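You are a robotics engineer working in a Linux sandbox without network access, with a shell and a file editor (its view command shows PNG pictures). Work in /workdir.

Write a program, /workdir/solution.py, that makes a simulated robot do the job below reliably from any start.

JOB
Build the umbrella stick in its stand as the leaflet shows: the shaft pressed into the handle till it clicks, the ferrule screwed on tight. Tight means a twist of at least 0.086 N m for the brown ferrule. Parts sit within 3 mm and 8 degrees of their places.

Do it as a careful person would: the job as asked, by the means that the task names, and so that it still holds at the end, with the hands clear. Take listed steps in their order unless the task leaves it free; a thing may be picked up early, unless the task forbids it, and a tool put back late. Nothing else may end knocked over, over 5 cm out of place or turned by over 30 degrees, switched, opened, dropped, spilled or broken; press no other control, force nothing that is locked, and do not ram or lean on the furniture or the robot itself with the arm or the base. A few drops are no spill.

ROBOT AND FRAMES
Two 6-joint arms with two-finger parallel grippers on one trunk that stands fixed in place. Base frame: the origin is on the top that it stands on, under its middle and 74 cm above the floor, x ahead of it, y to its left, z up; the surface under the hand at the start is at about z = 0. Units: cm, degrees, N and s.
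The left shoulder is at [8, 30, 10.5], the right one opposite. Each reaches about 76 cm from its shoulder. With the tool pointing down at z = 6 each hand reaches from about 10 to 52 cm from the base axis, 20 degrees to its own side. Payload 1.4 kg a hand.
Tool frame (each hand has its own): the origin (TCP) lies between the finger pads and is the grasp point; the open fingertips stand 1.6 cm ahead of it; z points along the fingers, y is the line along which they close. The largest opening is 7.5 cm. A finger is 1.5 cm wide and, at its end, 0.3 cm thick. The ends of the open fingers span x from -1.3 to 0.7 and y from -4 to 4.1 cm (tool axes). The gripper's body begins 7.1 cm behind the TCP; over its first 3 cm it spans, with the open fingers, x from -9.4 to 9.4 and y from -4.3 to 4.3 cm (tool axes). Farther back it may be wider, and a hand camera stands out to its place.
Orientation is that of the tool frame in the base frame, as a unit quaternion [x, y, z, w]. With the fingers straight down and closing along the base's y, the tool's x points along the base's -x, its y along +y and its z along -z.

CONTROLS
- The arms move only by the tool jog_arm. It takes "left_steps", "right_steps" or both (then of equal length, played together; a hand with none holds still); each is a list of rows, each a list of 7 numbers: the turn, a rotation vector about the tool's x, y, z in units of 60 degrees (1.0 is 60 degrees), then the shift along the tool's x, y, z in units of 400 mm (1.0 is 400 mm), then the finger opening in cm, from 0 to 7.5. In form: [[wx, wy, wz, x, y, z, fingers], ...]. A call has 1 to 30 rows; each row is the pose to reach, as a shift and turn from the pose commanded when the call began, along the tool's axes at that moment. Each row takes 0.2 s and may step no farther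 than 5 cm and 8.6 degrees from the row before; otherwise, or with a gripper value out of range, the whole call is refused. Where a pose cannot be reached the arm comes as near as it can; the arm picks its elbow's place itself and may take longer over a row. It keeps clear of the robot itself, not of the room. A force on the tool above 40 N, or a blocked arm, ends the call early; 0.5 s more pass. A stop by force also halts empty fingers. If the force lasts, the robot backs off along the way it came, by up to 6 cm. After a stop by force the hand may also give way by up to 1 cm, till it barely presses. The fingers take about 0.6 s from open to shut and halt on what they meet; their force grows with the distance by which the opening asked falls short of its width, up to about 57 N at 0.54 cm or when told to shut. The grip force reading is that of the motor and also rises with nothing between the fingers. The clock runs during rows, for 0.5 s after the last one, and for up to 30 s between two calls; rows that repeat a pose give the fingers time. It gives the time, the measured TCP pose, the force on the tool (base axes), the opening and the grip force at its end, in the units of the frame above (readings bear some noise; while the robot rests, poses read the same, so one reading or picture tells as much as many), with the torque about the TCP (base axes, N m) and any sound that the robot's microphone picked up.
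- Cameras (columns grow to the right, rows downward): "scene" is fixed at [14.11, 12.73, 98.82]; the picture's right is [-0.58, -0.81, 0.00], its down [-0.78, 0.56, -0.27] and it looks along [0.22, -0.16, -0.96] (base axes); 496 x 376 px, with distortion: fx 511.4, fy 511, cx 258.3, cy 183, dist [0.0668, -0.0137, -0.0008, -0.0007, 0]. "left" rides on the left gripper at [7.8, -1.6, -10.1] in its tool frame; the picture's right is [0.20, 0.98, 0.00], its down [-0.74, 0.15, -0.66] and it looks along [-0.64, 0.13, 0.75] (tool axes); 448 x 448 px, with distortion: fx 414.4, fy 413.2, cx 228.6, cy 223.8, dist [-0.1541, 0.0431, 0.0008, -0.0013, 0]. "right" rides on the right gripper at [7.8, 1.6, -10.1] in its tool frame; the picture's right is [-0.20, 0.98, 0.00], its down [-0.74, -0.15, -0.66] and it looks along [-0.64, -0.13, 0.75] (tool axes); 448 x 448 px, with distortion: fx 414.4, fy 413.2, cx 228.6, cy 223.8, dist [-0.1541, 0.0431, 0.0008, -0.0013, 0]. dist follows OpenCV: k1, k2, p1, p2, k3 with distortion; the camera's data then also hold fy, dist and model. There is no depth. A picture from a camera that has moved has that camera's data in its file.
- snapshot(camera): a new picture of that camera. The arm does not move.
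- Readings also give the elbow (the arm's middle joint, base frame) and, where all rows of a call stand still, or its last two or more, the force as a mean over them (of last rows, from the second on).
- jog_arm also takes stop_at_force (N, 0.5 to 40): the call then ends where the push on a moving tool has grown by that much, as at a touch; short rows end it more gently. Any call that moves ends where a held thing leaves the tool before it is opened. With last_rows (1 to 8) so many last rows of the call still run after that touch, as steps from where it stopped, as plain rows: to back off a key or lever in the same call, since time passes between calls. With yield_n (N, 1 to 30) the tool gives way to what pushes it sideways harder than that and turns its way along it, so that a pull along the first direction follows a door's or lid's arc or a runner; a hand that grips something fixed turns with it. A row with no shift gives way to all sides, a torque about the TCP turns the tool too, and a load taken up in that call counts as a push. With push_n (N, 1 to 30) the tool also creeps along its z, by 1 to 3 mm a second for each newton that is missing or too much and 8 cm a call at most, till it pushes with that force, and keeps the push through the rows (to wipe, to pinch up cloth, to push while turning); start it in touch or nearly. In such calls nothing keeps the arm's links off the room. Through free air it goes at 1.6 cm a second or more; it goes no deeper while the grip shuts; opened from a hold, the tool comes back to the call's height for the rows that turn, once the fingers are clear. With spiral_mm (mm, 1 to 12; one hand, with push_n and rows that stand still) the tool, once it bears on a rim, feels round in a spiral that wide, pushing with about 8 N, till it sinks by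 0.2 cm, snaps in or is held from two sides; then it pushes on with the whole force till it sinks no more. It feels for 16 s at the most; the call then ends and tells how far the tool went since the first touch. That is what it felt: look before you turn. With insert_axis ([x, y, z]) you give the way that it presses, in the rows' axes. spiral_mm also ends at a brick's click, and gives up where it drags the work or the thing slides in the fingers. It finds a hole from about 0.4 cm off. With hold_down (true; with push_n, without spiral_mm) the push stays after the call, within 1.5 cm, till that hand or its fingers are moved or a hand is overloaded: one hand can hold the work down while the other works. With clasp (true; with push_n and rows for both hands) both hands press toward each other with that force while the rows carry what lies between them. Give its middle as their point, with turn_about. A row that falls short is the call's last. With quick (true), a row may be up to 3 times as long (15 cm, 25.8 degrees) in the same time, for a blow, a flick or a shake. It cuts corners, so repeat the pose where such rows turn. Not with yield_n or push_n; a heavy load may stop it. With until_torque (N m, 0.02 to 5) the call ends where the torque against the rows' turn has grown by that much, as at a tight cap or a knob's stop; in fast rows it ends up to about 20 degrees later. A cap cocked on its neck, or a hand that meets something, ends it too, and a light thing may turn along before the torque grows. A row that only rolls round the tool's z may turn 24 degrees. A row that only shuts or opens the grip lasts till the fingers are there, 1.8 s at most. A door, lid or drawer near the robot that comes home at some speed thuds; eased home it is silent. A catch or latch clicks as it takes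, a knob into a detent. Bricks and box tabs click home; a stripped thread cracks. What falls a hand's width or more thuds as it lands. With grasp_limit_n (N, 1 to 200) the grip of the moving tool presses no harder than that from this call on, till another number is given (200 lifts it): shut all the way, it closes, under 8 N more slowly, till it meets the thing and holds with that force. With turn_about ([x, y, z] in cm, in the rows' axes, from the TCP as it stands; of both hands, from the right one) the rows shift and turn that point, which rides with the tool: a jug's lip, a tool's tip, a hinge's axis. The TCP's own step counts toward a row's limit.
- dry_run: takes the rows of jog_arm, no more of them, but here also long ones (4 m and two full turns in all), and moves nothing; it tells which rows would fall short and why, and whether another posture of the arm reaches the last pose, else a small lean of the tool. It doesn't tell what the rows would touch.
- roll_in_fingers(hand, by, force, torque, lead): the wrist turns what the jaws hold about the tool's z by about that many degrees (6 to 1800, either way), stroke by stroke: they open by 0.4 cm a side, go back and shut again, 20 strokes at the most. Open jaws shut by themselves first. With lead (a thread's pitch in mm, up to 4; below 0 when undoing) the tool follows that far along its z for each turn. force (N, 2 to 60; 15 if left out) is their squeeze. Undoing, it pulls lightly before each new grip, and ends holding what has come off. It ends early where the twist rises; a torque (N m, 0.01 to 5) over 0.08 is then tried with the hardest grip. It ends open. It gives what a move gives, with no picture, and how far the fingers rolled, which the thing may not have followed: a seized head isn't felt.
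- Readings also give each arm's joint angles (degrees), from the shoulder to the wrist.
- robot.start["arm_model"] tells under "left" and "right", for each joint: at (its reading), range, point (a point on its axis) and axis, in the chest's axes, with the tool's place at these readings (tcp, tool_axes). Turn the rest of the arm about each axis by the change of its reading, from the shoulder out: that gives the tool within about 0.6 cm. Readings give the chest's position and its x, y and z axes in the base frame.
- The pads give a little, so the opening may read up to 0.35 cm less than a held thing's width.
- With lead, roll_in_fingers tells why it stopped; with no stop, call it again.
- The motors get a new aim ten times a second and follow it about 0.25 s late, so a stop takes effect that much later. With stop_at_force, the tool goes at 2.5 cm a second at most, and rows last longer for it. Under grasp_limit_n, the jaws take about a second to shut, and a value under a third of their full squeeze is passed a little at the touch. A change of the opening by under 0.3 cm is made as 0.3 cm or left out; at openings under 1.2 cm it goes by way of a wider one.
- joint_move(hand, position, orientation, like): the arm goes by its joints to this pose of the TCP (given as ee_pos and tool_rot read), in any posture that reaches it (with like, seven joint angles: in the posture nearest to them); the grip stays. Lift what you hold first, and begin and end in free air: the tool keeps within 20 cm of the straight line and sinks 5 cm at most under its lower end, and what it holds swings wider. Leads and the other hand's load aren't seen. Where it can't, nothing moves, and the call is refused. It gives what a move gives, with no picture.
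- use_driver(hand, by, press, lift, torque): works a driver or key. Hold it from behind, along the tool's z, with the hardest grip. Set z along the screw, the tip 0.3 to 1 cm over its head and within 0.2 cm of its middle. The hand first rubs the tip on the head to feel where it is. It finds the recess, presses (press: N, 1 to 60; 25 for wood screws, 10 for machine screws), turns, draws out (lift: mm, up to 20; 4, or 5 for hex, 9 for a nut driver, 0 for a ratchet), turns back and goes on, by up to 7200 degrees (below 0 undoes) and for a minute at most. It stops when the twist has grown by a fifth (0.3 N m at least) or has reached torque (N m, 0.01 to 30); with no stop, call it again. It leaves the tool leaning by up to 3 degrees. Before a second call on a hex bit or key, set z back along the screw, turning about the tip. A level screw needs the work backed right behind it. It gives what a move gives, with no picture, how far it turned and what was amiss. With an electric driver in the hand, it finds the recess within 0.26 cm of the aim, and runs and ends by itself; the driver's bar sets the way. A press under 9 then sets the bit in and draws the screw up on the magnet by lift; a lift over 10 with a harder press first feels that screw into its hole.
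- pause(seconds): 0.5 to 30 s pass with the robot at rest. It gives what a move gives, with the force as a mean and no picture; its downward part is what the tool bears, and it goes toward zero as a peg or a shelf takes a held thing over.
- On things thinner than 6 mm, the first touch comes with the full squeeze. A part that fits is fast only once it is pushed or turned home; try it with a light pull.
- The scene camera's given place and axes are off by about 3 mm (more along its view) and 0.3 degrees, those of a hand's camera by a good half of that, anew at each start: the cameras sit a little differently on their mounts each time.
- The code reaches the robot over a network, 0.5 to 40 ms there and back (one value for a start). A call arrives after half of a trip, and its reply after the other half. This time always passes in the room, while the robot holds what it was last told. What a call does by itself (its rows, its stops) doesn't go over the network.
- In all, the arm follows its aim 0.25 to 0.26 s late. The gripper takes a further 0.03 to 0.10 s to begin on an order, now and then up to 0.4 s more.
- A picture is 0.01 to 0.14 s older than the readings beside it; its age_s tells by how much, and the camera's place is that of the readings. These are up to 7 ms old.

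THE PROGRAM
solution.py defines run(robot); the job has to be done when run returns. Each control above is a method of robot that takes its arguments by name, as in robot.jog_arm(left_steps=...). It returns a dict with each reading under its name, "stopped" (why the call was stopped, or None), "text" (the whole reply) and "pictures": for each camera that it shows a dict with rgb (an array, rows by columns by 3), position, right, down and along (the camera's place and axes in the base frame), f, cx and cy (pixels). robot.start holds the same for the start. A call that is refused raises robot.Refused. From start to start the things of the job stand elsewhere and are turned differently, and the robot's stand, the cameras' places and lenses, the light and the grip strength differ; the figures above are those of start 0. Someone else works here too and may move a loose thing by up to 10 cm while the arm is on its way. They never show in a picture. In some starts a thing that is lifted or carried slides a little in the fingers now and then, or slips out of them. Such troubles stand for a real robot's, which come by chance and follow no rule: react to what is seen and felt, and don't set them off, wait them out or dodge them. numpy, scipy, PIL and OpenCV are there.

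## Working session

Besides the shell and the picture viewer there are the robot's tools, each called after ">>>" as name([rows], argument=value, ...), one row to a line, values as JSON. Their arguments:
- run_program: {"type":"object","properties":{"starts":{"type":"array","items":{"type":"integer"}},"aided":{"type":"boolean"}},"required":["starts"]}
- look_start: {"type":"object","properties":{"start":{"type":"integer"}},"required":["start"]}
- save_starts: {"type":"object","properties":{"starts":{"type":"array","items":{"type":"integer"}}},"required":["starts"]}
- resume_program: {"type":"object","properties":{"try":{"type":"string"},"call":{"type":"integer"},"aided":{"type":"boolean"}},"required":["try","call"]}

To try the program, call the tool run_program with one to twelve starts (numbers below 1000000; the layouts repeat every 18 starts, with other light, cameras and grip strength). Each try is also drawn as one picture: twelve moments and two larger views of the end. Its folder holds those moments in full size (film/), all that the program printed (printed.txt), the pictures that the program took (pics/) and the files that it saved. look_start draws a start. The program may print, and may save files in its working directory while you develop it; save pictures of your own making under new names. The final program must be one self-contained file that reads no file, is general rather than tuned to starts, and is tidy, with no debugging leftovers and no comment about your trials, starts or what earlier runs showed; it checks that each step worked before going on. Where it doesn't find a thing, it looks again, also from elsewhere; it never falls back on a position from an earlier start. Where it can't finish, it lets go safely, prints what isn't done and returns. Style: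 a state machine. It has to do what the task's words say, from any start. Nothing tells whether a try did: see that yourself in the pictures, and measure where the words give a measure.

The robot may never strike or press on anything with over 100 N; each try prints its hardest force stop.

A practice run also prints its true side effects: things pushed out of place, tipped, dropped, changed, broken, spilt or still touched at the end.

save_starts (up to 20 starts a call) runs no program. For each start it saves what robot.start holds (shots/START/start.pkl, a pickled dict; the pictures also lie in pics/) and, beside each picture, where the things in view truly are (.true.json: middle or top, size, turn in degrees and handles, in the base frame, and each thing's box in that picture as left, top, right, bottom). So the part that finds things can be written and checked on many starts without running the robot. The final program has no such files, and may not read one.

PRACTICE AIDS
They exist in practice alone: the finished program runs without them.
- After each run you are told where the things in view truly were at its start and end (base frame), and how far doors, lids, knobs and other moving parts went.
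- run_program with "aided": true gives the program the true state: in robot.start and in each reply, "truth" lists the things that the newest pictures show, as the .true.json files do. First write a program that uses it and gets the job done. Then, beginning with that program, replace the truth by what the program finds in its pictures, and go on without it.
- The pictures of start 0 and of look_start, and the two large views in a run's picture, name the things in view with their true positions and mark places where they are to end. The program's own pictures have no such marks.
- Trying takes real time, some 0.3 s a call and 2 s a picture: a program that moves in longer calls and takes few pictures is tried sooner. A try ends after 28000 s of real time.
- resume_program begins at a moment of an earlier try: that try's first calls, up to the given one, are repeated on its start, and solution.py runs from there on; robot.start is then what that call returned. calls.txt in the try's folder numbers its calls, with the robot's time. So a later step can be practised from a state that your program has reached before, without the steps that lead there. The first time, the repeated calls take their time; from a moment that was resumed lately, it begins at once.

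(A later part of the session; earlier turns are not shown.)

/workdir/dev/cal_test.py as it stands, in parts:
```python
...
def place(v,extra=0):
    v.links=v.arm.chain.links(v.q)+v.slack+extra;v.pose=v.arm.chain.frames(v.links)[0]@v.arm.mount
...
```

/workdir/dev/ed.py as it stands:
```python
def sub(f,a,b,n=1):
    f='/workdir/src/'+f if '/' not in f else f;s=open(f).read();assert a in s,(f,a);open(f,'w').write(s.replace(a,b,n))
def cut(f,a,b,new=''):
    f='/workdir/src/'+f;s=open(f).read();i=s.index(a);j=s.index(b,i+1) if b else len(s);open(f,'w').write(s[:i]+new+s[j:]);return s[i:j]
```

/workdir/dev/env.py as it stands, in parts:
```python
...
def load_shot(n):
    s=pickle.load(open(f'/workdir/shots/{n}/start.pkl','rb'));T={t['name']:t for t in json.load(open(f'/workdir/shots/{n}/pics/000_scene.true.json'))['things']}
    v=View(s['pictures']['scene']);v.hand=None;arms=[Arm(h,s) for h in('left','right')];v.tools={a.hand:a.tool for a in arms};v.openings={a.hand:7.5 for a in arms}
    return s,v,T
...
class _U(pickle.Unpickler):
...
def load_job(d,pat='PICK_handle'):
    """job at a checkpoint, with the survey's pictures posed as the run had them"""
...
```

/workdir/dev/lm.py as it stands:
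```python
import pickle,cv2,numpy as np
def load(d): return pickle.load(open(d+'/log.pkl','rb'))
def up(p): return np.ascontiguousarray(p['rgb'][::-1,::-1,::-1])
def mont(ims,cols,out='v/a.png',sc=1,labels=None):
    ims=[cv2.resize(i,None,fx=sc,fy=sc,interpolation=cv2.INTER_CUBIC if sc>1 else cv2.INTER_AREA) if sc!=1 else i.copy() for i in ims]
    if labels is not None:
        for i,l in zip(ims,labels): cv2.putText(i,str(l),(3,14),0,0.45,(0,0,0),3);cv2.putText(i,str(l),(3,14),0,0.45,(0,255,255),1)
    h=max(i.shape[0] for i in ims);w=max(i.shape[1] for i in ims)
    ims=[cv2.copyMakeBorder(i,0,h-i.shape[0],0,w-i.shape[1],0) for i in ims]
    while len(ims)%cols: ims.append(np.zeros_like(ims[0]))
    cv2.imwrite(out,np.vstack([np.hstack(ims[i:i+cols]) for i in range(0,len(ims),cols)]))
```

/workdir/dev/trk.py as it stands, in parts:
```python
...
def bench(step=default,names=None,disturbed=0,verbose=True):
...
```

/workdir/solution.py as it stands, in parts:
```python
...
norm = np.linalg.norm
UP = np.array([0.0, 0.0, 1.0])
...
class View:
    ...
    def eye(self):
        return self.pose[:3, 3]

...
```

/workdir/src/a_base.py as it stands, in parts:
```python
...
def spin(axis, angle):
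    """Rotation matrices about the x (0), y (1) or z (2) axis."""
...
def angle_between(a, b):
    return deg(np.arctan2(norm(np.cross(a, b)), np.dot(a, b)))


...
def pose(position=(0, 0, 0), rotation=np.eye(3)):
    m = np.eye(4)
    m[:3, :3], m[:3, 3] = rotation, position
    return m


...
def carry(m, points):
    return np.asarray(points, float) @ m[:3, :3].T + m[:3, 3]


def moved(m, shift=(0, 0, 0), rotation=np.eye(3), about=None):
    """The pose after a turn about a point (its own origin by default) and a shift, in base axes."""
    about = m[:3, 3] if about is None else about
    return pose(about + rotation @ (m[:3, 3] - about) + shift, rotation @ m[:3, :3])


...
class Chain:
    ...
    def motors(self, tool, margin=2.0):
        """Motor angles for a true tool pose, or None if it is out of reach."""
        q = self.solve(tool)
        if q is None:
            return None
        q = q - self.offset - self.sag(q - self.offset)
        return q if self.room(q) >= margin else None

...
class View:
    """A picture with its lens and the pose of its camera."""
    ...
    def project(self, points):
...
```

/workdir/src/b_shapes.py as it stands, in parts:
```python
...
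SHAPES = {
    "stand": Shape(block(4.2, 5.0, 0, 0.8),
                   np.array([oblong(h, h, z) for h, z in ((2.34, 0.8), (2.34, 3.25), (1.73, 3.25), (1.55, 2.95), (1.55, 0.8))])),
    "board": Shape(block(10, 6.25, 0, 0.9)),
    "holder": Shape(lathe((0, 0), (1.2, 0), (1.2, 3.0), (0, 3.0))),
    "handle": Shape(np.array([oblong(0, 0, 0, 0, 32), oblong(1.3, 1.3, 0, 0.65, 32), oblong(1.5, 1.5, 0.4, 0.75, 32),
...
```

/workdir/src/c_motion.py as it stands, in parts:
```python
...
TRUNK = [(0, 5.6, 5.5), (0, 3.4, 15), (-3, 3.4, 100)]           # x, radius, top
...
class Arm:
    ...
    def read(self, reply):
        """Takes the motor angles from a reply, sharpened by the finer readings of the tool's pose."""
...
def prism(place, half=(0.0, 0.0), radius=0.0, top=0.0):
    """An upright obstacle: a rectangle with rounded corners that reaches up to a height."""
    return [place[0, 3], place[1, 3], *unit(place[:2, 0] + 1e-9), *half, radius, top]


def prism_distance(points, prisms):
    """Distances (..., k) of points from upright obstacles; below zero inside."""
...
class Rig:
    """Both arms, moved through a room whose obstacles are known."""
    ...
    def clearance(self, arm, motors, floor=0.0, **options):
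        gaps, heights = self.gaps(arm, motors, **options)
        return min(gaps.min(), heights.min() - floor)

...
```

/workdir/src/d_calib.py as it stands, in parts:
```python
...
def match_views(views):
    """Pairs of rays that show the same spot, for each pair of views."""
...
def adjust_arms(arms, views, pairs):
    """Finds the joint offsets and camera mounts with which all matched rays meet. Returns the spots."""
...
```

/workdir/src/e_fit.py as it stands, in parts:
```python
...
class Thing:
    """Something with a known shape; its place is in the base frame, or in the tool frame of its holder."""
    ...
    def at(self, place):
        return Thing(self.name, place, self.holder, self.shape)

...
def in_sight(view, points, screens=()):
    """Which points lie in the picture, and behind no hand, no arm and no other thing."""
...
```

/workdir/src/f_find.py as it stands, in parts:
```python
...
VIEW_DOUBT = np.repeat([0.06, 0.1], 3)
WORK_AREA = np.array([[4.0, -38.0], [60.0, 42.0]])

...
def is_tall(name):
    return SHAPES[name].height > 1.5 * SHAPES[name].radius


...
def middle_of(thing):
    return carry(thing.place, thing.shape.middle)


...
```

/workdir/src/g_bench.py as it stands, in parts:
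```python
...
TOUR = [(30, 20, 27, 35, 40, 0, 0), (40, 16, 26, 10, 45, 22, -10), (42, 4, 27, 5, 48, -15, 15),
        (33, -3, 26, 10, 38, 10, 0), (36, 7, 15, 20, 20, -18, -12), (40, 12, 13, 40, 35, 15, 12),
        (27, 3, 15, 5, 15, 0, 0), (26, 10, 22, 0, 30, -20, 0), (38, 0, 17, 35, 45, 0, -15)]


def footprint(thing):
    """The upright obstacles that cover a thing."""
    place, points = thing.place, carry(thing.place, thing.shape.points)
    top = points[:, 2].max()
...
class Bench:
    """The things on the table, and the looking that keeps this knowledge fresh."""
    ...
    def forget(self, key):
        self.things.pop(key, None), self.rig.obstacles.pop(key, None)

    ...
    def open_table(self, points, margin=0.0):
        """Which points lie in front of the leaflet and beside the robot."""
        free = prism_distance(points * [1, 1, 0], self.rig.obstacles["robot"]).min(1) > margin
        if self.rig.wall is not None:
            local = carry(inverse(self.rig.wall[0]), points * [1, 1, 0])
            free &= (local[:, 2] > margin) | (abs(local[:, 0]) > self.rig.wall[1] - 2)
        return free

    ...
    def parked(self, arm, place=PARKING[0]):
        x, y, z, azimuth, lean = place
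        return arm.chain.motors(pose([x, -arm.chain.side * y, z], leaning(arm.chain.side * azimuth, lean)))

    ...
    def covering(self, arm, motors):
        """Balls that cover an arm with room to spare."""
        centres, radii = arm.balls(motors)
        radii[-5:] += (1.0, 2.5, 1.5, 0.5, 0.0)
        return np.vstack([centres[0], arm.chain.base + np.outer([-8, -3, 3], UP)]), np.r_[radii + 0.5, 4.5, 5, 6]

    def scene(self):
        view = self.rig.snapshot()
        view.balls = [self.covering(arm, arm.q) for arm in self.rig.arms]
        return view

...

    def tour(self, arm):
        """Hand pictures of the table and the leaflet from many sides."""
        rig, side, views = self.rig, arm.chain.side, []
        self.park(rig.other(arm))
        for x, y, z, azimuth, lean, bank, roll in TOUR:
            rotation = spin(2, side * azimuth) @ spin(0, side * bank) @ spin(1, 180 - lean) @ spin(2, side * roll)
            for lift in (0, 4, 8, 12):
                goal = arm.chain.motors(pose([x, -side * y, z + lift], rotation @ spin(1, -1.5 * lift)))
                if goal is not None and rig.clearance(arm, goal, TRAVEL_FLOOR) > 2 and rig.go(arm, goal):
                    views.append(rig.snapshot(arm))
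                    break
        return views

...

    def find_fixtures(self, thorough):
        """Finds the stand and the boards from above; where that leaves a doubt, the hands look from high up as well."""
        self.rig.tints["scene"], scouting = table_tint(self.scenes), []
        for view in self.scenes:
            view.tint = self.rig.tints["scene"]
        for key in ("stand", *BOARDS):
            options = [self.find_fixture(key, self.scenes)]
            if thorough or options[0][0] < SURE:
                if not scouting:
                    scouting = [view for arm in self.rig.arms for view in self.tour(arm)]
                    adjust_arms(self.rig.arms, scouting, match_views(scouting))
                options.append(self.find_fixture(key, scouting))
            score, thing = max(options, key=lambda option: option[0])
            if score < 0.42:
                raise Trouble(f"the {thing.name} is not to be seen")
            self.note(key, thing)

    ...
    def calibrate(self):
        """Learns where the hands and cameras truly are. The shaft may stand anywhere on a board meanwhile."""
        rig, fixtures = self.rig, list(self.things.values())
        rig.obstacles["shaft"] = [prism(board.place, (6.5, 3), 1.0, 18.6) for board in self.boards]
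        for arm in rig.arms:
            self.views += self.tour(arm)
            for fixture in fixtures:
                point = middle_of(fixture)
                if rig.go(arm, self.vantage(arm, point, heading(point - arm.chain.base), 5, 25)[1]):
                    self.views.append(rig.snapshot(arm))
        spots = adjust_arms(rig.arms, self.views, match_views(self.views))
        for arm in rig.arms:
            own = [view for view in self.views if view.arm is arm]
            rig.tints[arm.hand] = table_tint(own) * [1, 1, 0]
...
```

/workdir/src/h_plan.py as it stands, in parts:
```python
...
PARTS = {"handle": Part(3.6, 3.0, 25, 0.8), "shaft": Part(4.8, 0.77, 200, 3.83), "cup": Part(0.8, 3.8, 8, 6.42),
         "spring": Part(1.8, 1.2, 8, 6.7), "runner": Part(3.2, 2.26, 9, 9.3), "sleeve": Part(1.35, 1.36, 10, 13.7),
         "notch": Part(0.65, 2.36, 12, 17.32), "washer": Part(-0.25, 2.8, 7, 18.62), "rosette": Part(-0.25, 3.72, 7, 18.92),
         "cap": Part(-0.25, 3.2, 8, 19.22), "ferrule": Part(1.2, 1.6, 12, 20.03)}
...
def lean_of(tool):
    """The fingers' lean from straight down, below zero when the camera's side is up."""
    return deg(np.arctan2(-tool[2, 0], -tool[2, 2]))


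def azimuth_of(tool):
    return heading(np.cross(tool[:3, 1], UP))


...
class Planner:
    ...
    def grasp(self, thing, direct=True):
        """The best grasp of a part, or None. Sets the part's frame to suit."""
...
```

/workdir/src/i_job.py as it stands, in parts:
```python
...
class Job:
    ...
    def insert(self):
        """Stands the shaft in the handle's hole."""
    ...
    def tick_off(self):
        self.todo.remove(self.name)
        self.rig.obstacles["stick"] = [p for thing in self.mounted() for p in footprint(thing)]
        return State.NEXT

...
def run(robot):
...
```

View /workdir/v/a.png

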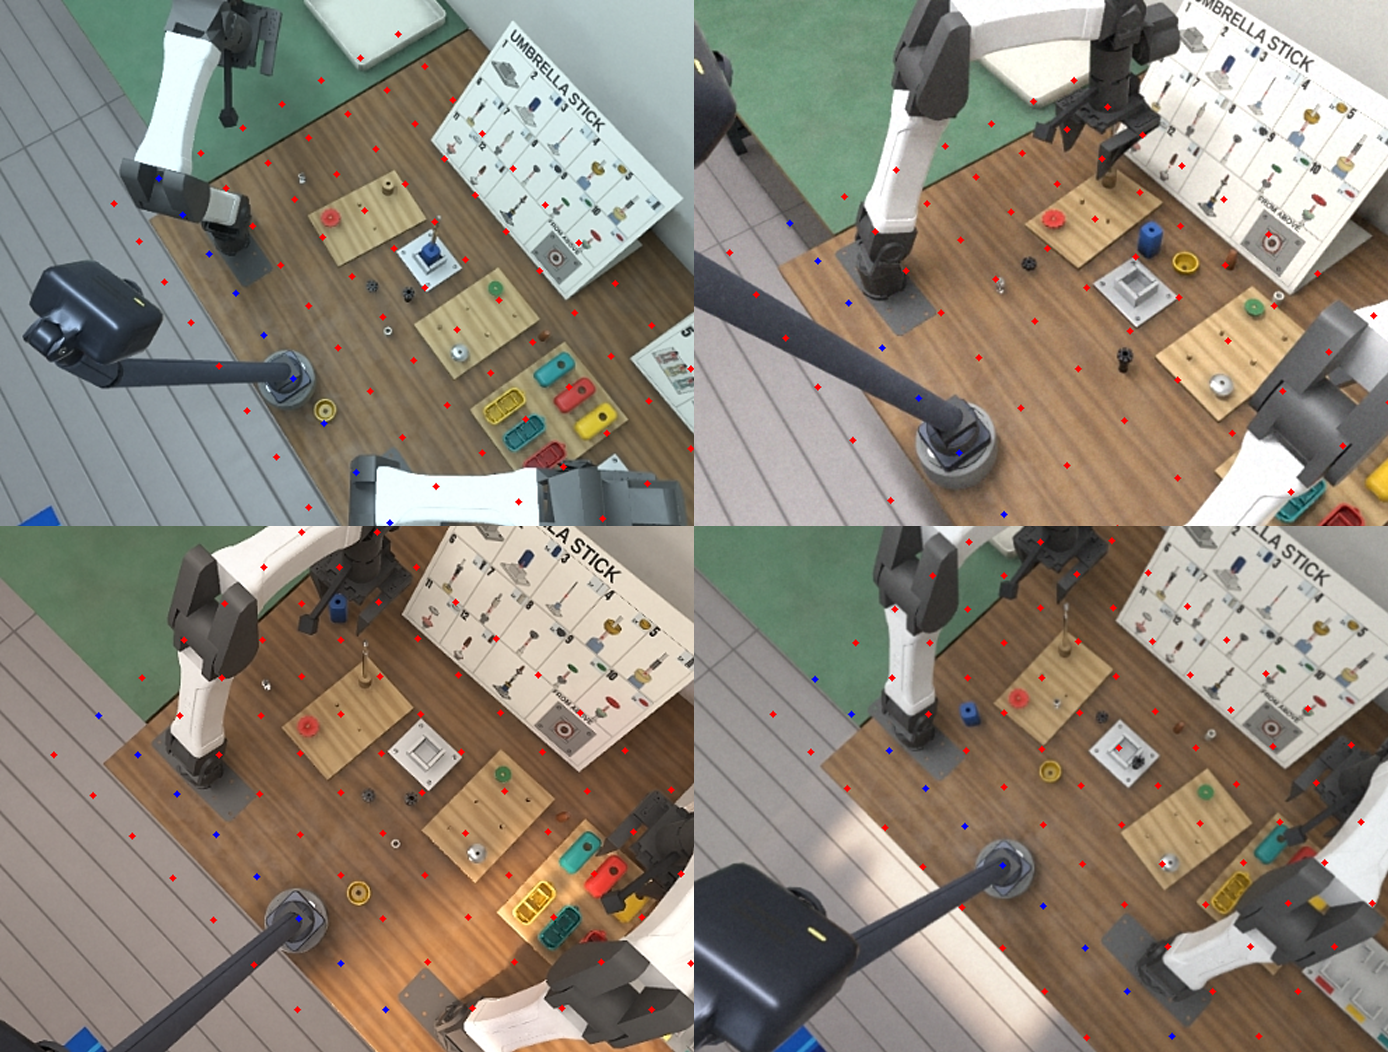

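```bash
cd /workdir; cat src/e_fit.py | head -75; cat src/d_calib.py; sed -n 150,160p dev/env.py
```

```text
# ------------------------------------------------------------------- fitting shapes to pictures

class Thing:
    """Something with a known shape; its place is in the base frame, or in the tool frame of its holder."""

    def __init__(self, name, place, holder=None, shape=None):
        self.name, self.shape = name, shape or SHAPES[name]
        self.place, self.holder = place, holder

    def at(self, place):
        return Thing(self.name, place, self.holder, self.shape)

    def frame(self, view):
        return view.tools[self.holder.hand] if self.holder else np.eye(4)

    def seen_at(self, view):
        return self.frame(view) @ self.place


@functools.lru_cache(6)
def gradients(view):
    """A picture's slopes to the right and downward, and how large they are from grain alone."""
    smooth = cv2.GaussianBlur((view.rgb / np.float32(128)) ** 1.4, (0, 0), 0.7)
    gain = 2.5 / (cv2.GaussianBlur(smooth.mean(2), (0, 0), 6)[..., None] + 0.04) ** 0.6
    dx, dy = cv2.Scharr(smooth, -1, 1, 0) * gain, cv2.Scharr(smooth, -1, 0, 1) * gain
    return dx, dy, max(float(np.percentile(norm(dx[::2, ::2], axis=2), 45)), 0.6)


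def ribbing(view, thing):
    """How much each pixel of a hand picture looks like the turns of a coil about a thing's axis, from 0 to 1."""
    foot, top = view.project(carry(thing.seen_at(view), [0 * UP, UP]))
    size, length = (view.width, view.height), int(np.clip(0.4 * norm(top - foot), 4, 20)) // 2 * 2 + 1
    level = cv2.getRotationMatrix2D(tuple(foot), heading(top - foot), 1.0)
    grey = np.log(cv2.GaussianBlur(view.rgb.astype(np.float32).mean(2), (0, 0), 0.7) + 30)
    slope = cv2.Sobel(cv2.warpAffine(grey, level, size, borderMode=cv2.BORDER_REPLICATE), -1, 1, 0) / 8
    rises, falls = (cv2.dilate(np.maximum(way * slope, 0), np.ones((1, length))) for way in (1, -1))
    ribs = cv2.erode(np.minimum(rises, falls), np.ones((1, length - 2))) ** 2
    ribs /= ribs + max(0.012 ** 2, 9 * np.percentile(slope ** 2, 60))
    return cv2.warpAffine(ribs, level, size, flags=cv2.WARP_INVERSE_MAP | cv2.INTER_LINEAR)


def shadowed(view, points, balls):
    """Which points a camera cannot see for some balls."""
    centres, radii = balls
    sights, lengths = unit(points - view.eye), norm(points - view.eye, axis=-1)
    along = sights @ (centres - view.eye).T
    return np.any((norm(centres - view.eye, axis=1) ** 2 - along ** 2 < radii ** 2) & (along < lengths[..., None]), -1)


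def in_sight(view, points, screens=()):
    """Which points lie in the picture, and behind no hand, no arm and no other thing."""
    quads = [carry(view.tools[hand], finger_quads(round(opening, 1), 0.1 if view.arm and view.arm.hand == hand else 0.18))
             for hand, opening in view.openings.items()]
    quads += [carry(thing.seen_at(view), thing.shape.quads) for thing in screens]
    hidden = [blocked(view.eye, points, np.concatenate(quads))] + [shadowed(view, points, balls) for balls in view.balls]
    return view.inside(view.project(points)) & ~np.any(hidden, 0)


def contour(view, thing, screens=(), spacing=2.5):
    """The edges that a thing should show: points, pixels, outward normals, and which are rims."""
    place = thing.seen_at(view)
    eye = carry(inverse(place), view.eye)
    points, tangents, outward, rim = thing.shape.outline(eye, spacing * norm(eye - thing.shape.middle) / view.focal[0])
    points, tangents, outward = carry(place, points), tangents @ place[:3, :3].T, outward @ place[:3, :3].T
    pixels = view.project(points)
    normals = unit(view.project(points + 0.01 * tangents) - pixels)[:, ::-1] * [1, -1]
    normals *= np.where(np.sum(normals * (view.project(points + 0.01 * outward) - pixels), 1) < 0, -1, 1)[:, None]
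    seen = in_sight(view, points, screens)
    return points[seen], pixels[seen], normals[seen], rim[seen]


def edge_peaks(view, thing, pixels, normals, reach):
    """Offsets and strengths (n, k) of the edges that the picture has along each normal of a thing."""


# --------------------------------------------------------------------------- self-calibration

def match_views(views):
    """Pairs of rays that show the same spot, for each pair of views."""
    sift, found = cv2.SIFT_create(900, contrastThreshold=0.02, enable_precise_upscale=True), []
    for view in views:
        mask = np.full((view.height, view.width), 255, np.uint8)
        for quad in view.project(carry(view.tools[view.arm.hand], finger_quads(OPEN, 0.5)[:40])):
            cv2.fillConvexPoly(mask, quad.astype(np.int32), 0)
        mask[-view.height // 6:] = 0
        spots, marks = sift.detectAndCompute(cv2.cvtColor(view.rgb, cv2.COLOR_RGB2GRAY), mask)
        found.append((view.rays([spot.pt for spot in spots]), marks) if len(spots) > 20 else None)
    pairs = []
    for i, j in itertools.combinations(range(len(views)), 2):
        if found[i] is None or found[j] is None or norm(views[i].eye - views[j].eye) < 3:
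            continue
        best = np.array([(a.queryIdx, a.trainIdx) for a, b in cv2.BFMatcher().knnMatch(found[i][1], found[j][1], k=2)
                         if a.distance < 0.7 * b.distance
                         and norm(found[i][0][a.queryIdx] - found[j][0][a.trainIdx]) > 0.01])
        if len(best) >= 15:
            a, b = found[i][0][best[:, 0]], found[j][0][best[:, 1]]
            good = cv2.findEssentialMat(a[:, :2] / a[:, 2:], b[:, :2] / b[:, 2:], np.eye(3), cv2.RANSAC, 0.999, 0.0025)[1]
            if good is not None and good.sum() >= 12:
                pairs.append((i, j, a[good[:, 0] > 0], b[good[:, 0] > 0]))
    return pairs


def adjust_arms(arms, views, pairs):
    """Finds the joint offsets and camera mounts with which all matched rays meet. Returns the spots."""
    doubt = np.r_[np.tile(np.repeat([4.0, 0.17], 6), 2), np.tile(0.5 * PLAY + 0.01, len(views))]
    x, mounts = np.zeros(len(doubt)), [arm.mount for arm in arms]
    for step in range(16):
        for k, arm in enumerate(arms):
            own = x[12 * k:]
            arm.chain.offset, arm.mount = own[:6].copy(), moved(mounts[k], own[6:9], turn(own[9:12]))
        effects = np.zeros((len(views), 6, len(x)))
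        for i, view in enumerate(views):
            k, jitter, chain = 12 * arms.index(view.arm), slice(24 + 6 * i, 30 + 6 * i), view.arm.chain
            links = chain.links(view.motors) + view.slack + x[jitter]
            tool = chain.frames(links)[0]
            view.pose, view.tools[view.arm.hand] = tool @ view.arm.mount, tool
            effects[i, :, k:k + 6] = effects[i, :, jitter] = chain.twists(links, view.eye)
            effects[i, :3, k + 6:k + 9] = effects[i, 3:, k + 9:k + 12] = tool[:3, :3]
        normal, slope, spots = np.diag(doubt ** -2.0), x / doubt ** 2, []
        for i, j, a, b in pairs:
            a, b, base = a @ views[i].pose[:3, :3].T, b @ views[j].pose[:3, :3].T, views[j].eye - views[i].eye
            across, turn_a, turn_b = np.cross(a, b), np.cross(a, np.cross(b, base)), np.cross(b, np.cross(base, a))
            scale = views[i].focal[0] / np.sqrt((turn_a ** 2 + turn_b ** 2).sum(1))
            miss = across @ base * scale
            weight = 1 / (1 + (miss / max(0.5, 40 * 0.6 ** step)) ** 2)
            rows = np.c_[-across, rad(turn_a), across, rad(turn_b)] * scale[:, None]
            effect = np.vstack([effects[i], effects[j]])
            normal += effect.T @ (rows.T @ (rows * weight[:, None])) @ effect
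            slope += effect.T @ (rows.T @ (miss * weight))
            depth = (np.cross(base, b) * across).sum(1) / (across ** 2).sum(1)
            spots.append((views[i].eye + a * depth[:, None])[(abs(miss) < 0.5) & (norm(across, axis=1) > 0.15)])
        x -= np.linalg.solve(normal, slope)
    return np.vstack(spots)


def level_arms(arms, views, fixtures):
    """Tilts and lifts both arms' footing so that their cameras see the stand and the boards lie on the table."""
    seen, shift = [], np.zeros(3)
    for fixture in fixtures:
        expected, fixture.place = fixture.place[:3, 3], moved(fixture.place, shift)
        locate(views, fixture, (3.5, 3.5, 1.5) if not seen else (2, 2, 1.5))
        good = locate(views, fixture, (0.6, 0.6, 0.6))[1]
        shift = shift if seen else fixture.place[:3, 3] - expected
        if len(good) >= 2:
            fit(good, {fixture: [0.5, 0.5, 0.5, 1.5, 1.5, 3]}, spreads=(5, 4, 3, 2, 1.4, 1))
            seen.append(carry(fixture.place, oblong(*fixture.shape.points[:, :2].max(0), 0)))
    if not seen:
        raise Trouble("the hand cameras saw neither the stand nor a board")
    middle = np.vstack(seen).mean(0)
    normal = np.linalg.svd(np.vstack(seen) - middle)[2][2]
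    change = moved(np.eye(4), -UP * middle[2], swing(normal * np.sign(normal[2]), UP), middle)
    for arm in arms:
        arm.chain.base, arm.chain.footing = carry(change, arm.chain.base), change[:3, :3] @ arm.chain.footing
    for view in views:
        view.pose, view.tools = change @ view.pose, {hand: change @ tool for hand, tool in view.tools.items()}
    for fixture in fixtures:
        place = change @ fixture.place
        fixture.place = pose(place[:3, 3] * [1, 1, 0], spin(2, heading(place[:3, 0])))
    return change


def find_leaflet(spots, random):
    """The frame of the leaflet's face (z toward the robot, x level) and half its width, or None."""
    spots = spots[(spots[:, 2] > 3) & (spots[:, 0] > 42) & (spots[:, 0] < 80)]
    if len(spots) < 100:
        return None
    trios = spots[random.integers(len(spots), size=(150, 3))]
    normals = unit(np.cross(trios[:, 1] - trios[:, 0], trios[:, 2] - trios[:, 0]))
    near = (abs(spots @ normals.T - np.sum(trios[:, 0] * normals, 1)) < 0.4) & (norm(normals, axis=1) > 0.5)
    face = spots[near[:, near.sum(0).argmax()]]
    normal = np.linalg.svd(face - face.mean(0), full_matrices=False)[2][2]
    normal *= -np.sign(normal[0])
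    level = unit(np.cross(UP, normal))
    low, high = np.percentile((face - face.mean(0)) @ level, [0.3, 99.7])
    return pose(face.mean(0) + level * (low + high) / 2, np.c_[level, np.cross(normal, level), normal]), (high - low) / 2 + 5
    for t in b.things.values(): t.shape=SHAPES[t.name]
    return job,s,V,X
```

```bash
cd /workdir; cat > /tmp/t2.py <<'EOF'
exec(open('/workdir/dev/env.py').read())
s,v,T=load_shot(0)
class R: start=s
rig=Rig(R);b=Bench(rig);rig.obstacles["shaft"] = [prism(pose([35, 0, 0]), (20, 34), top=18.6)]
arm=rig.right;side=1;pk=b.parked(rig.left)
view=View(s['pictures']['right']);view.arm=arm
grid=np.mgrid[18:50:1.5,-30:31:1.5,0:1].reshape(3,-1).T
C=[]
for x,y,z,az,lean,bank,roll in itertools.product((20,26,32,38,44),(-12,-4,4,12,20,28),(24,27),(0,20,40,60),(25,35,45),(0,),(-112,-90,90,112)):
    rot=spin(2,az)@spin(0,bank)@spin(1,180-lean)@spin(2,roll)
    P=pose([x,-y,z],rot);q=arm.chain.motors(P,4)
    if q is None or rig.clearance(arm,q,6,partner=pk)<2.5: continue
    view.pose=P@arm.mount;view.tools={'right':P};view.openings={'right':7.5}
    seen=in_sight(view,grid)&(view.project(grid)[:,1]<390)&(norm(grid-view.eye,axis=1)<50)
    C.append(((x,y,z,az,lean,bank,roll),seen,angle_between(view.pose[:3,2],-UP),view.eye.copy()))
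print(len(C))
cnt=np.zeros(len(grid));w=np.where(grid[:,1]<14,1,.3)
for k in range(5):
    best=max(C,key=lambda c:(c[1]*w*.35**cnt).sum());cnt+=best[1];print(best[0],best[1].sum(),round(best[2]),best[3],(cnt>0).mean(),(cnt[grid[:,1]<14]>0).mean())
EOF
OMP_NUM_THREADS=1 python /tmp/t2.py | head; cat dev/x_thorough.py; cat dev/scout_test.py
```

```text
457
(26, 4, 27, 60, 25, 0, 112) 408 33 [20.14 -0.83 37.92] 0.4523281596452328 0.6181818181818182
(26, 12, 27, 60, 25, 0, 112) 394 33 [20.14 -8.83 37.92] 0.5643015521064302 0.7712121212121212
(20, -4, 27, 60, 35, 0, 112) 363 34 [13.19  5.53 37.73] 0.7416851441241685 0.9242424242424242
(26, -12, 27, 60, 35, 0, 112) 383 34 [19.19 13.53 37.73] 0.8647450110864745 0.9272727272727272
(26, 20, 27, 20, 35, 0, 112) 238 34 [ 21.77 -14.46  37.73] 0.9079822616407982 0.9863636363636363
_ff = Bench.find_fixtures
Bench.find_fixtures = lambda s, thorough: _ff(s, thorough or s.scenes[0].eye[1] < -60)
import sys;sys.path.insert(0,'/workdir/dev')
from env import *
from multiprocessing import Pool
def one(run):
    s,V,X=load_run(run)
    class R: start=s
    rig=Rig(R);b=Bench(rig);rig.log=lambda *a:None;A={a.hand:a for a in rig.arms}
    H=[v for v in V if v.hand and v.tag.startswith('SURVEY')][:24]
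    H=[v for h in('left','right') for v in [v for v in H if v.hand==h][:9]]
    for v in H:v.arm=A[v.hand]
    adjust_arms(rig.arms,H,match_views(H))
    ck=glob.glob(f'/workdir/runs/{run}/ck_*NEXT_None*')
    job=_U(open(ck[0],'rb')).load()[0] if ck else None
    out=[run];t0=time.time()
    for key in('stand',*BOARDS,'board 3'):
        G['BOARDS']=('board 1','board 2')
        o=[b.find_fixture(key,H)];o.sort(key=lambda x:-x[0]);b.note(key,o[0][1])
        T=[t.place[:2,3] for t in job.bench.things.values() if t.name==key.split()[0]] if job else [np.zeros(2)]
        out.append(key+' '+' '.join('%.2f/%.1f'%(s_,min(norm(t.place[:2,3]-p) for p in T)) for s_,t in o[:5]))
    return ' | '.join(out)+' %.0fs'%(time.time()-t0)
from env import _U
if __name__=='__main__':
    for r in Pool(2).imap(one,[os.path.basename(d) for d in sorted(glob.glob('/workdir/runs/018*'))]): print(r,flush=True)
```

```bash
cd /workdir; cat > /tmp/e1.py <<'EOF'
import sys;sys.path.insert(0,'/workdir/dev')
from ed import *
sub('f_find.py','[[4.0, -38.0], [60.0, 42.0]]','[[-2.0, -38.0], [60.0, 44.0]]')
sub('g_bench.py','''        view.balls = [self.covering(arm, arm.q) for arm in self.rig.arms]
''','''        view.balls = [self.covering(arm, arm.q) for arm in self.rig.arms] + [MAST]
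''')
sub('g_bench.py','''(38, 0, 17, 35, 45, 0, -15)]
''','''(38, 0, 17, 35, 45, 0, -15)]
# Likewise for pictures of the table from high up.
SCOUTING = [(x, y, 27, azimuth, lean, 0, 112) for x, y, azimuth, lean in (
    (26, 20, 20, 35), (26, 12, 60, 25), (26, 4, 60, 25), (20, -4, 60, 35), (26, -12, 60, 35))]
MAST = np.linspace((0, 0, 7), (-19, 0, 55), 20), np.full(20, 2.6)       # balls that cover the trunk's mast
''')
sub('g_bench.py','''    def tour(self, arm):
        """Hand pictures of the table and the leaflet from many sides."""''','''    def tour(self, arm, stops):
        """Hand pictures from some tool poses, each raised as far as the room demands."""''')
sub('g_bench.py','roll in TOUR:','roll in stops:')
sub('g_bench.py','self.views += self.tour(arm)','self.views += self.tour(arm, TOUR)')
sub('g_bench.py','''                if not scouting:
                    scouting = [view for arm in self.rig.arms for view in self.tour(arm)]
                    adjust_arms(self.rig.arms, scouting, match_views(scouting))
''','''                scouting = scouting or self.scout()
''')
sub('g_bench.py','''    def find_fixtures(self, thorough):''','''    def scout(self):
        """Hand pictures of the table from high up, taken with the arms roughly calibrated."""
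        tours = [self.tour(arm, stops) for arm in self.rig.arms for stops in (TOUR, SCOUTING)]
        views = [view for tour in tours for view in tour]
        adjust_arms(self.rig.arms, views, match_views(views))
        return tours[1] + tours[3]

    def find_fixtures(self, thorough):''')
sub('d_calib.py','''    x, mounts = np.zeros(len(doubt)), [arm.mount for arm in arms]
''','''    x = np.zeros(len(doubt))
''')
sub('d_calib.py','moved(mounts[k], ','moved(arm.nominal_mount, ')
EOF
python /tmp/e1.py; cat > /tmp/t3.py <<'EOF'
exec(open('/workdir/dev/env.py').read())
def fresh(job):
    rig=job.rig;ob=dict(rig.obstacles)
    rig.obstacles['robot']=[prism(pose(arm.nominal.base), (0, 7.1), 4.8, 7.8) for arm in rig.arms]+[prism(pose([x, 0, 0]), radius=radius, top=top) for x, radius, top in TRUNK]
    for a in rig.arms: a.refused=[]
    rig.log=lambda *a:None
job,s,V,X=load_job('022_start95','PICK_cup');fresh(job);b=job.bench;P=job.planner
print(b.things['cup'].place[:3,3])
b.forget('cup')
for y in range(-16,17,4):
    o=[]
    for x in (-1,2,5,8,11):
        if np.hypot(x,y)<7.2: o.append('   .   ');continue
        t=Thing('cup',pose([x,y,0]));g=P.grasp(t);g2=g or P.grasp(t,False)
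        o.append('%s%s%3.0f/%.0f'%('D' if g else 'i',g2.arm.hand[0],lean_of(g2.hold),g2.approach) if g2 else ' NONE  ')
    print('%3d'%y,*o,flush=True)
job,s,V,X=load_job('022_start83','PICK_handle');fresh(job);b=job.bench;P=job.planner
t=b.things['handle'];print(t.place[:3,3]);g=P.grasp(t);print(g and (g.arm.hand,lean_of(g.hold),azimuth_of(t.place@g.hold),g.opening,g.approach))
EOF
OMP_NUM_THREADS=1 timeout 550 python /tmp/t3.py | head -30
```

```text
[ 8.95 -4.01  0.01]
-16 Dr 38/5 ir  0/8 Dl 44/8 Dl 38/8 Dl 38/8
-12 Dr 38/8 Dl 38/8 Dl 38/8 Dl 38/8 Dl 38/8
 -8 Dr 38/8 Dr 44/8 Dr 38/8 Dr 38/8 Dl 38/8
 -4    .       .       .    Dr 38/8 Dl 38/8
  0    .       .       .    Dr 38/8 Dr 38/8
  4    .       .       .    Dl 38/8 Dr 38/8
  8 Dl 38/8 Dl 44/8 Dl 38/8 Dl 38/8 Dr 38/8
 12 Dl 38/8 Dr 38/8 Dr 38/8 Dr 38/8 Dr 38/8
 16 Dl 38/8 il  0/8 Dr 44/8 Dr 38/8 Dr 38/8
[16.35 24.35 -0.17]
('right', np.float64(38.00000000000001), np.float64(55.92624262750311), 4.0, 4.0)
```

```bash
cd /workdir; grep -H "no longer where" runs/01[6-9]*/log.txt runs/02[0-2]*/log.txt -B2 | grep -v "^--" | cut -c1-200 | grep "glance\|grasp" | head -50; ls runs/022_start95 | head -60 | tr '\n' ' '
```

```text
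runs/016_start5/log.txt-[119 253s] glance 8 0.49 [-0.14  0.12 -0.29] [-0.    0.   -1.24] <37.0 21.2 9.7 t0 y-95>
runs/016_start5/log.txt-[121 255s] glance 9 0.49 [-0.5   0.35 -0.1 ] [-0.   -0.   -0.01] <37.0 21.2 9.7 t0 y-95>
runs/018_start56/log.txt-[275 442s] glance 43 0.61 [-0.08  0.03 -0.08] [ 0.   -0.    0.78] <22.1 -11.7 2.2 t0 y56>
runs/018_start56/log.txt-[277 444s] glance 44 0.01 [ 0.15 -0.17  0.41] [-0.   -0.   -0.29] <17.2 -9.7 1.0 t83 y68>
runs/018_start70/log.txt-[642 904s] grasp right True lean 38 world 38 az 79 open 5.4 [17.84 13.93  1.91]
runs/018_start70/log.txt-[646 914s] glance 101 0.0 [-0.67  0.11 -0.08] [ 0.   -0.    0.65] <17.7 1.4 0.2 t180 y93>
runs/022_start79/log.txt-[343 585s] glance 49 0.7 [ 0.   -0.28  0.03] [-0.    0.   -0.17] <49.2 -19.3 2.2 t0 y-174>
runs/022_start79/log.txt-[345 587s] glance 50 0.03 [ 0.35 -0.15  0.75] [-0.    0.    0.58] <49.4 -28.7 1.0 t83 y-178>
runs/022_start95/log.txt-[183 352s] grasp right True lean 38 world 38 az 130 open 5.5 [ 8.95 -4.01  0.01]
runs/022_start95/log.txt-[187 364s] glance 17 0.0 [-0.36 -0.06  0.27] [0.   0.   0.19] <2.7 -8.2 0.9 t0 y-59>
calls.txt ck_0008_SURVEY_None.pkl ck_0088_NEXT_None.pkl ck_0088_PICK_handle.pkl ck_0099_SEAT_handle.pkl ck_0115_CHECK_handle.pkl ck_0117_NEXT_handle.pkl ck_0117_PICK_shaft.pkl ck_0131_INSERT_shaft.pkl ck_0149_PRESS_shaft.pkl ck_0181_CHECK_shaft.pkl ck_0183_NEXT_shaft.pkl ck_0183_PICK_cup.pkl ck_0187_RECOVER_cup.pkl ck_0189_FIND_cup.pkl ck_0238_RECOVER_cup.pkl ck_0239_FIND_cup.pkl ck_0286_RECOVER_cup.pkl ck_0287_FIND_cup.pkl ck_0334_RECOVER_cup.pkl ck_0335_FIND_cup.pkl ck_0384_RECOVER_cup.pkl ck_0385_FIND_cup.pkl ck_0432_RECOVER_cup.pkl ck_0433_FIND_cup.pkl ck_0443_FINISH_cup.pkl ck_0443_PICK_cup.pkl film film.png log.txt pics printed.txt solution.py spool.bin views.pkl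 
```

```bash
cd /workdir; cat > dev/move_test.py <<'EOF'
import sys;sys.path.insert(0,'/workdir/dev')
from env import *
from env import _U
from multiprocessing import Pool
def ck(run,pat='PICK_handle'):
    job=_U(open(sorted(glob.glob(f'/workdir/runs/{run}/ck_*{pat}*'))[0],'rb')).load()[0];rig=job.rig
    rig.obstacles['robot']=[prism(pose(arm.nominal.base), (0, 7.1), 4.8, 7.8) for arm in rig.arms]+[prism(pose([x, 0, 0]), radius=radius, top=top) for x, radius, top in TRUNK]
    for a in rig.arms: a.refused=[]
    for t in job.bench.things.values(): t.shape=SHAPES[t.name]
    rig.log=lambda *a:None;return job
def one(run):
    job=ck(run);b,P,rig=job.bench,job.planner,job.rig;R=np.random.default_rng(int(run.split('start')[1])+int(os.environ.get('SEED',0)));out=[];n=collections.Counter()
    for name in PARTS:
        t0=b.things.get(name)
        if t0 is None: continue
        if name!='shaft':
          b.forget(name)
          for k in range(3):
            for _ in range(50):
                p=middle_of(t0)*[1,1,0]+spin(2,R.uniform(0,360))[:,0]*R.uniform(5,10)
                lie=is_tall(name) and R.random()<(.7 if name=='runner' else .25)
                rot=spin(2,R.uniform(0,360))@spin(1,(83 if name=='runner' else 90)*lie);sh=SHAPES[name]
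                t=Thing(name,pose(p-UP*((sh.points-sh.middle)@rot[2]).min()-rot@sh.middle,rot))
                pts=carry(t.place,sh.points)*[1,1,0];obs=[q for key,g in rig.obstacles.items() if key!='clutter' for q in g]+[prism(pose(c),radius=.8,top=3) for c in b.clutter]
                if prism_distance(pts,obs).min()>.5 and b.open_table(pts,1).all() and p[1]<38 and p[0]>-3: break
            else: continue
            g=P.grasp(t.at(t.place));g2=g or P.grasp(t.at(t.place),False);n['D' if g else 'i' if g2 else 'N']+=1
            if not g2: out.append('%s%s(%.0f,%.0f)%.1f'%(name,'~'*int(lie),*p[:2],prism_distance(pts,obs).min()))
        b.forget(name);job.name=name;job.tick_off()
    return run,int(run.split('start')[1])%18,dict(n),out
if __name__=='__main__':
    runs={}
    for d in sorted(glob.glob('/workdir/runs/01[78]*')+glob.glob('/workdir/runs/022*')):
        if glob.glob(d+'/ck_*PICK_handle*'): runs[int(d.split('start')[1])%18]=os.path.basename(d)
    for r in Pool(2).imap(one,[runs[k] for k in sorted(runs)]): print(*r,flush=True)
EOF
OMP_NUM_THREADS=1 timeout 570 python dev/move_test.py 2>&1 | cut -c1-250 | head -30
```

```text
017_start18 0 {'D': 27, 'i': 3} []
018_start55 1 {'D': 28, 'i': 2} []
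018_start56 2 {'D': 29, 'i': 1} []
018_start57 3 {'D': 26, 'i': 1, 'N': 3} ['sleeve~(47,6)1.0', 'cap(14,-26)1.2', 'cap(14,-23)0.7']
017_start22 4 {'D': 28, 'i': 2} []
022_start95 5 {'D': 28, 'i': 2} []
018_start60 6 {'D': 26, 'N': 3, 'i': 1} ['handle~(45,6)0.8', 'runner(60,-18)14.8', 'runner~(52,-20)7.1']
022_start79 7 {'D': 30} []
017_start26 8 {'i': 1, 'D': 29} []
018_start63 9 {'D': 29, 'N': 1} ['runner~(50,8)3.4']
018_start64 10 {'D': 30} []
022_start83 11 {'N': 1, 'D': 27, 'i': 2} ['handle(14,29)1.7']
022_start66 12 {'D': 27, 'N': 2, 'i': 1} ['handle~(48,10)0.9', 'runner~(28,0)0.5']
022_start85 13 {'D': 29, 'i': 1} []
022_start140 14 {'D': 28, 'i': 1, 'N': 1} ['sleeve~(47,-1)5.8']
018_start69 15 {'D': 30} []
022_start70 16 {'i': 4, 'D': 25, 'N': 1} ['sleeve(13,-30)1.2']
018_start71 17 {'D': 30} []
```

```bash
cd /workdir; python dev/build.py extra dev/x_thorough.py && rm -rf /tmp/src_bak_026 && cp -r src /tmp/src_bak_026
```

```text
(no output)
```

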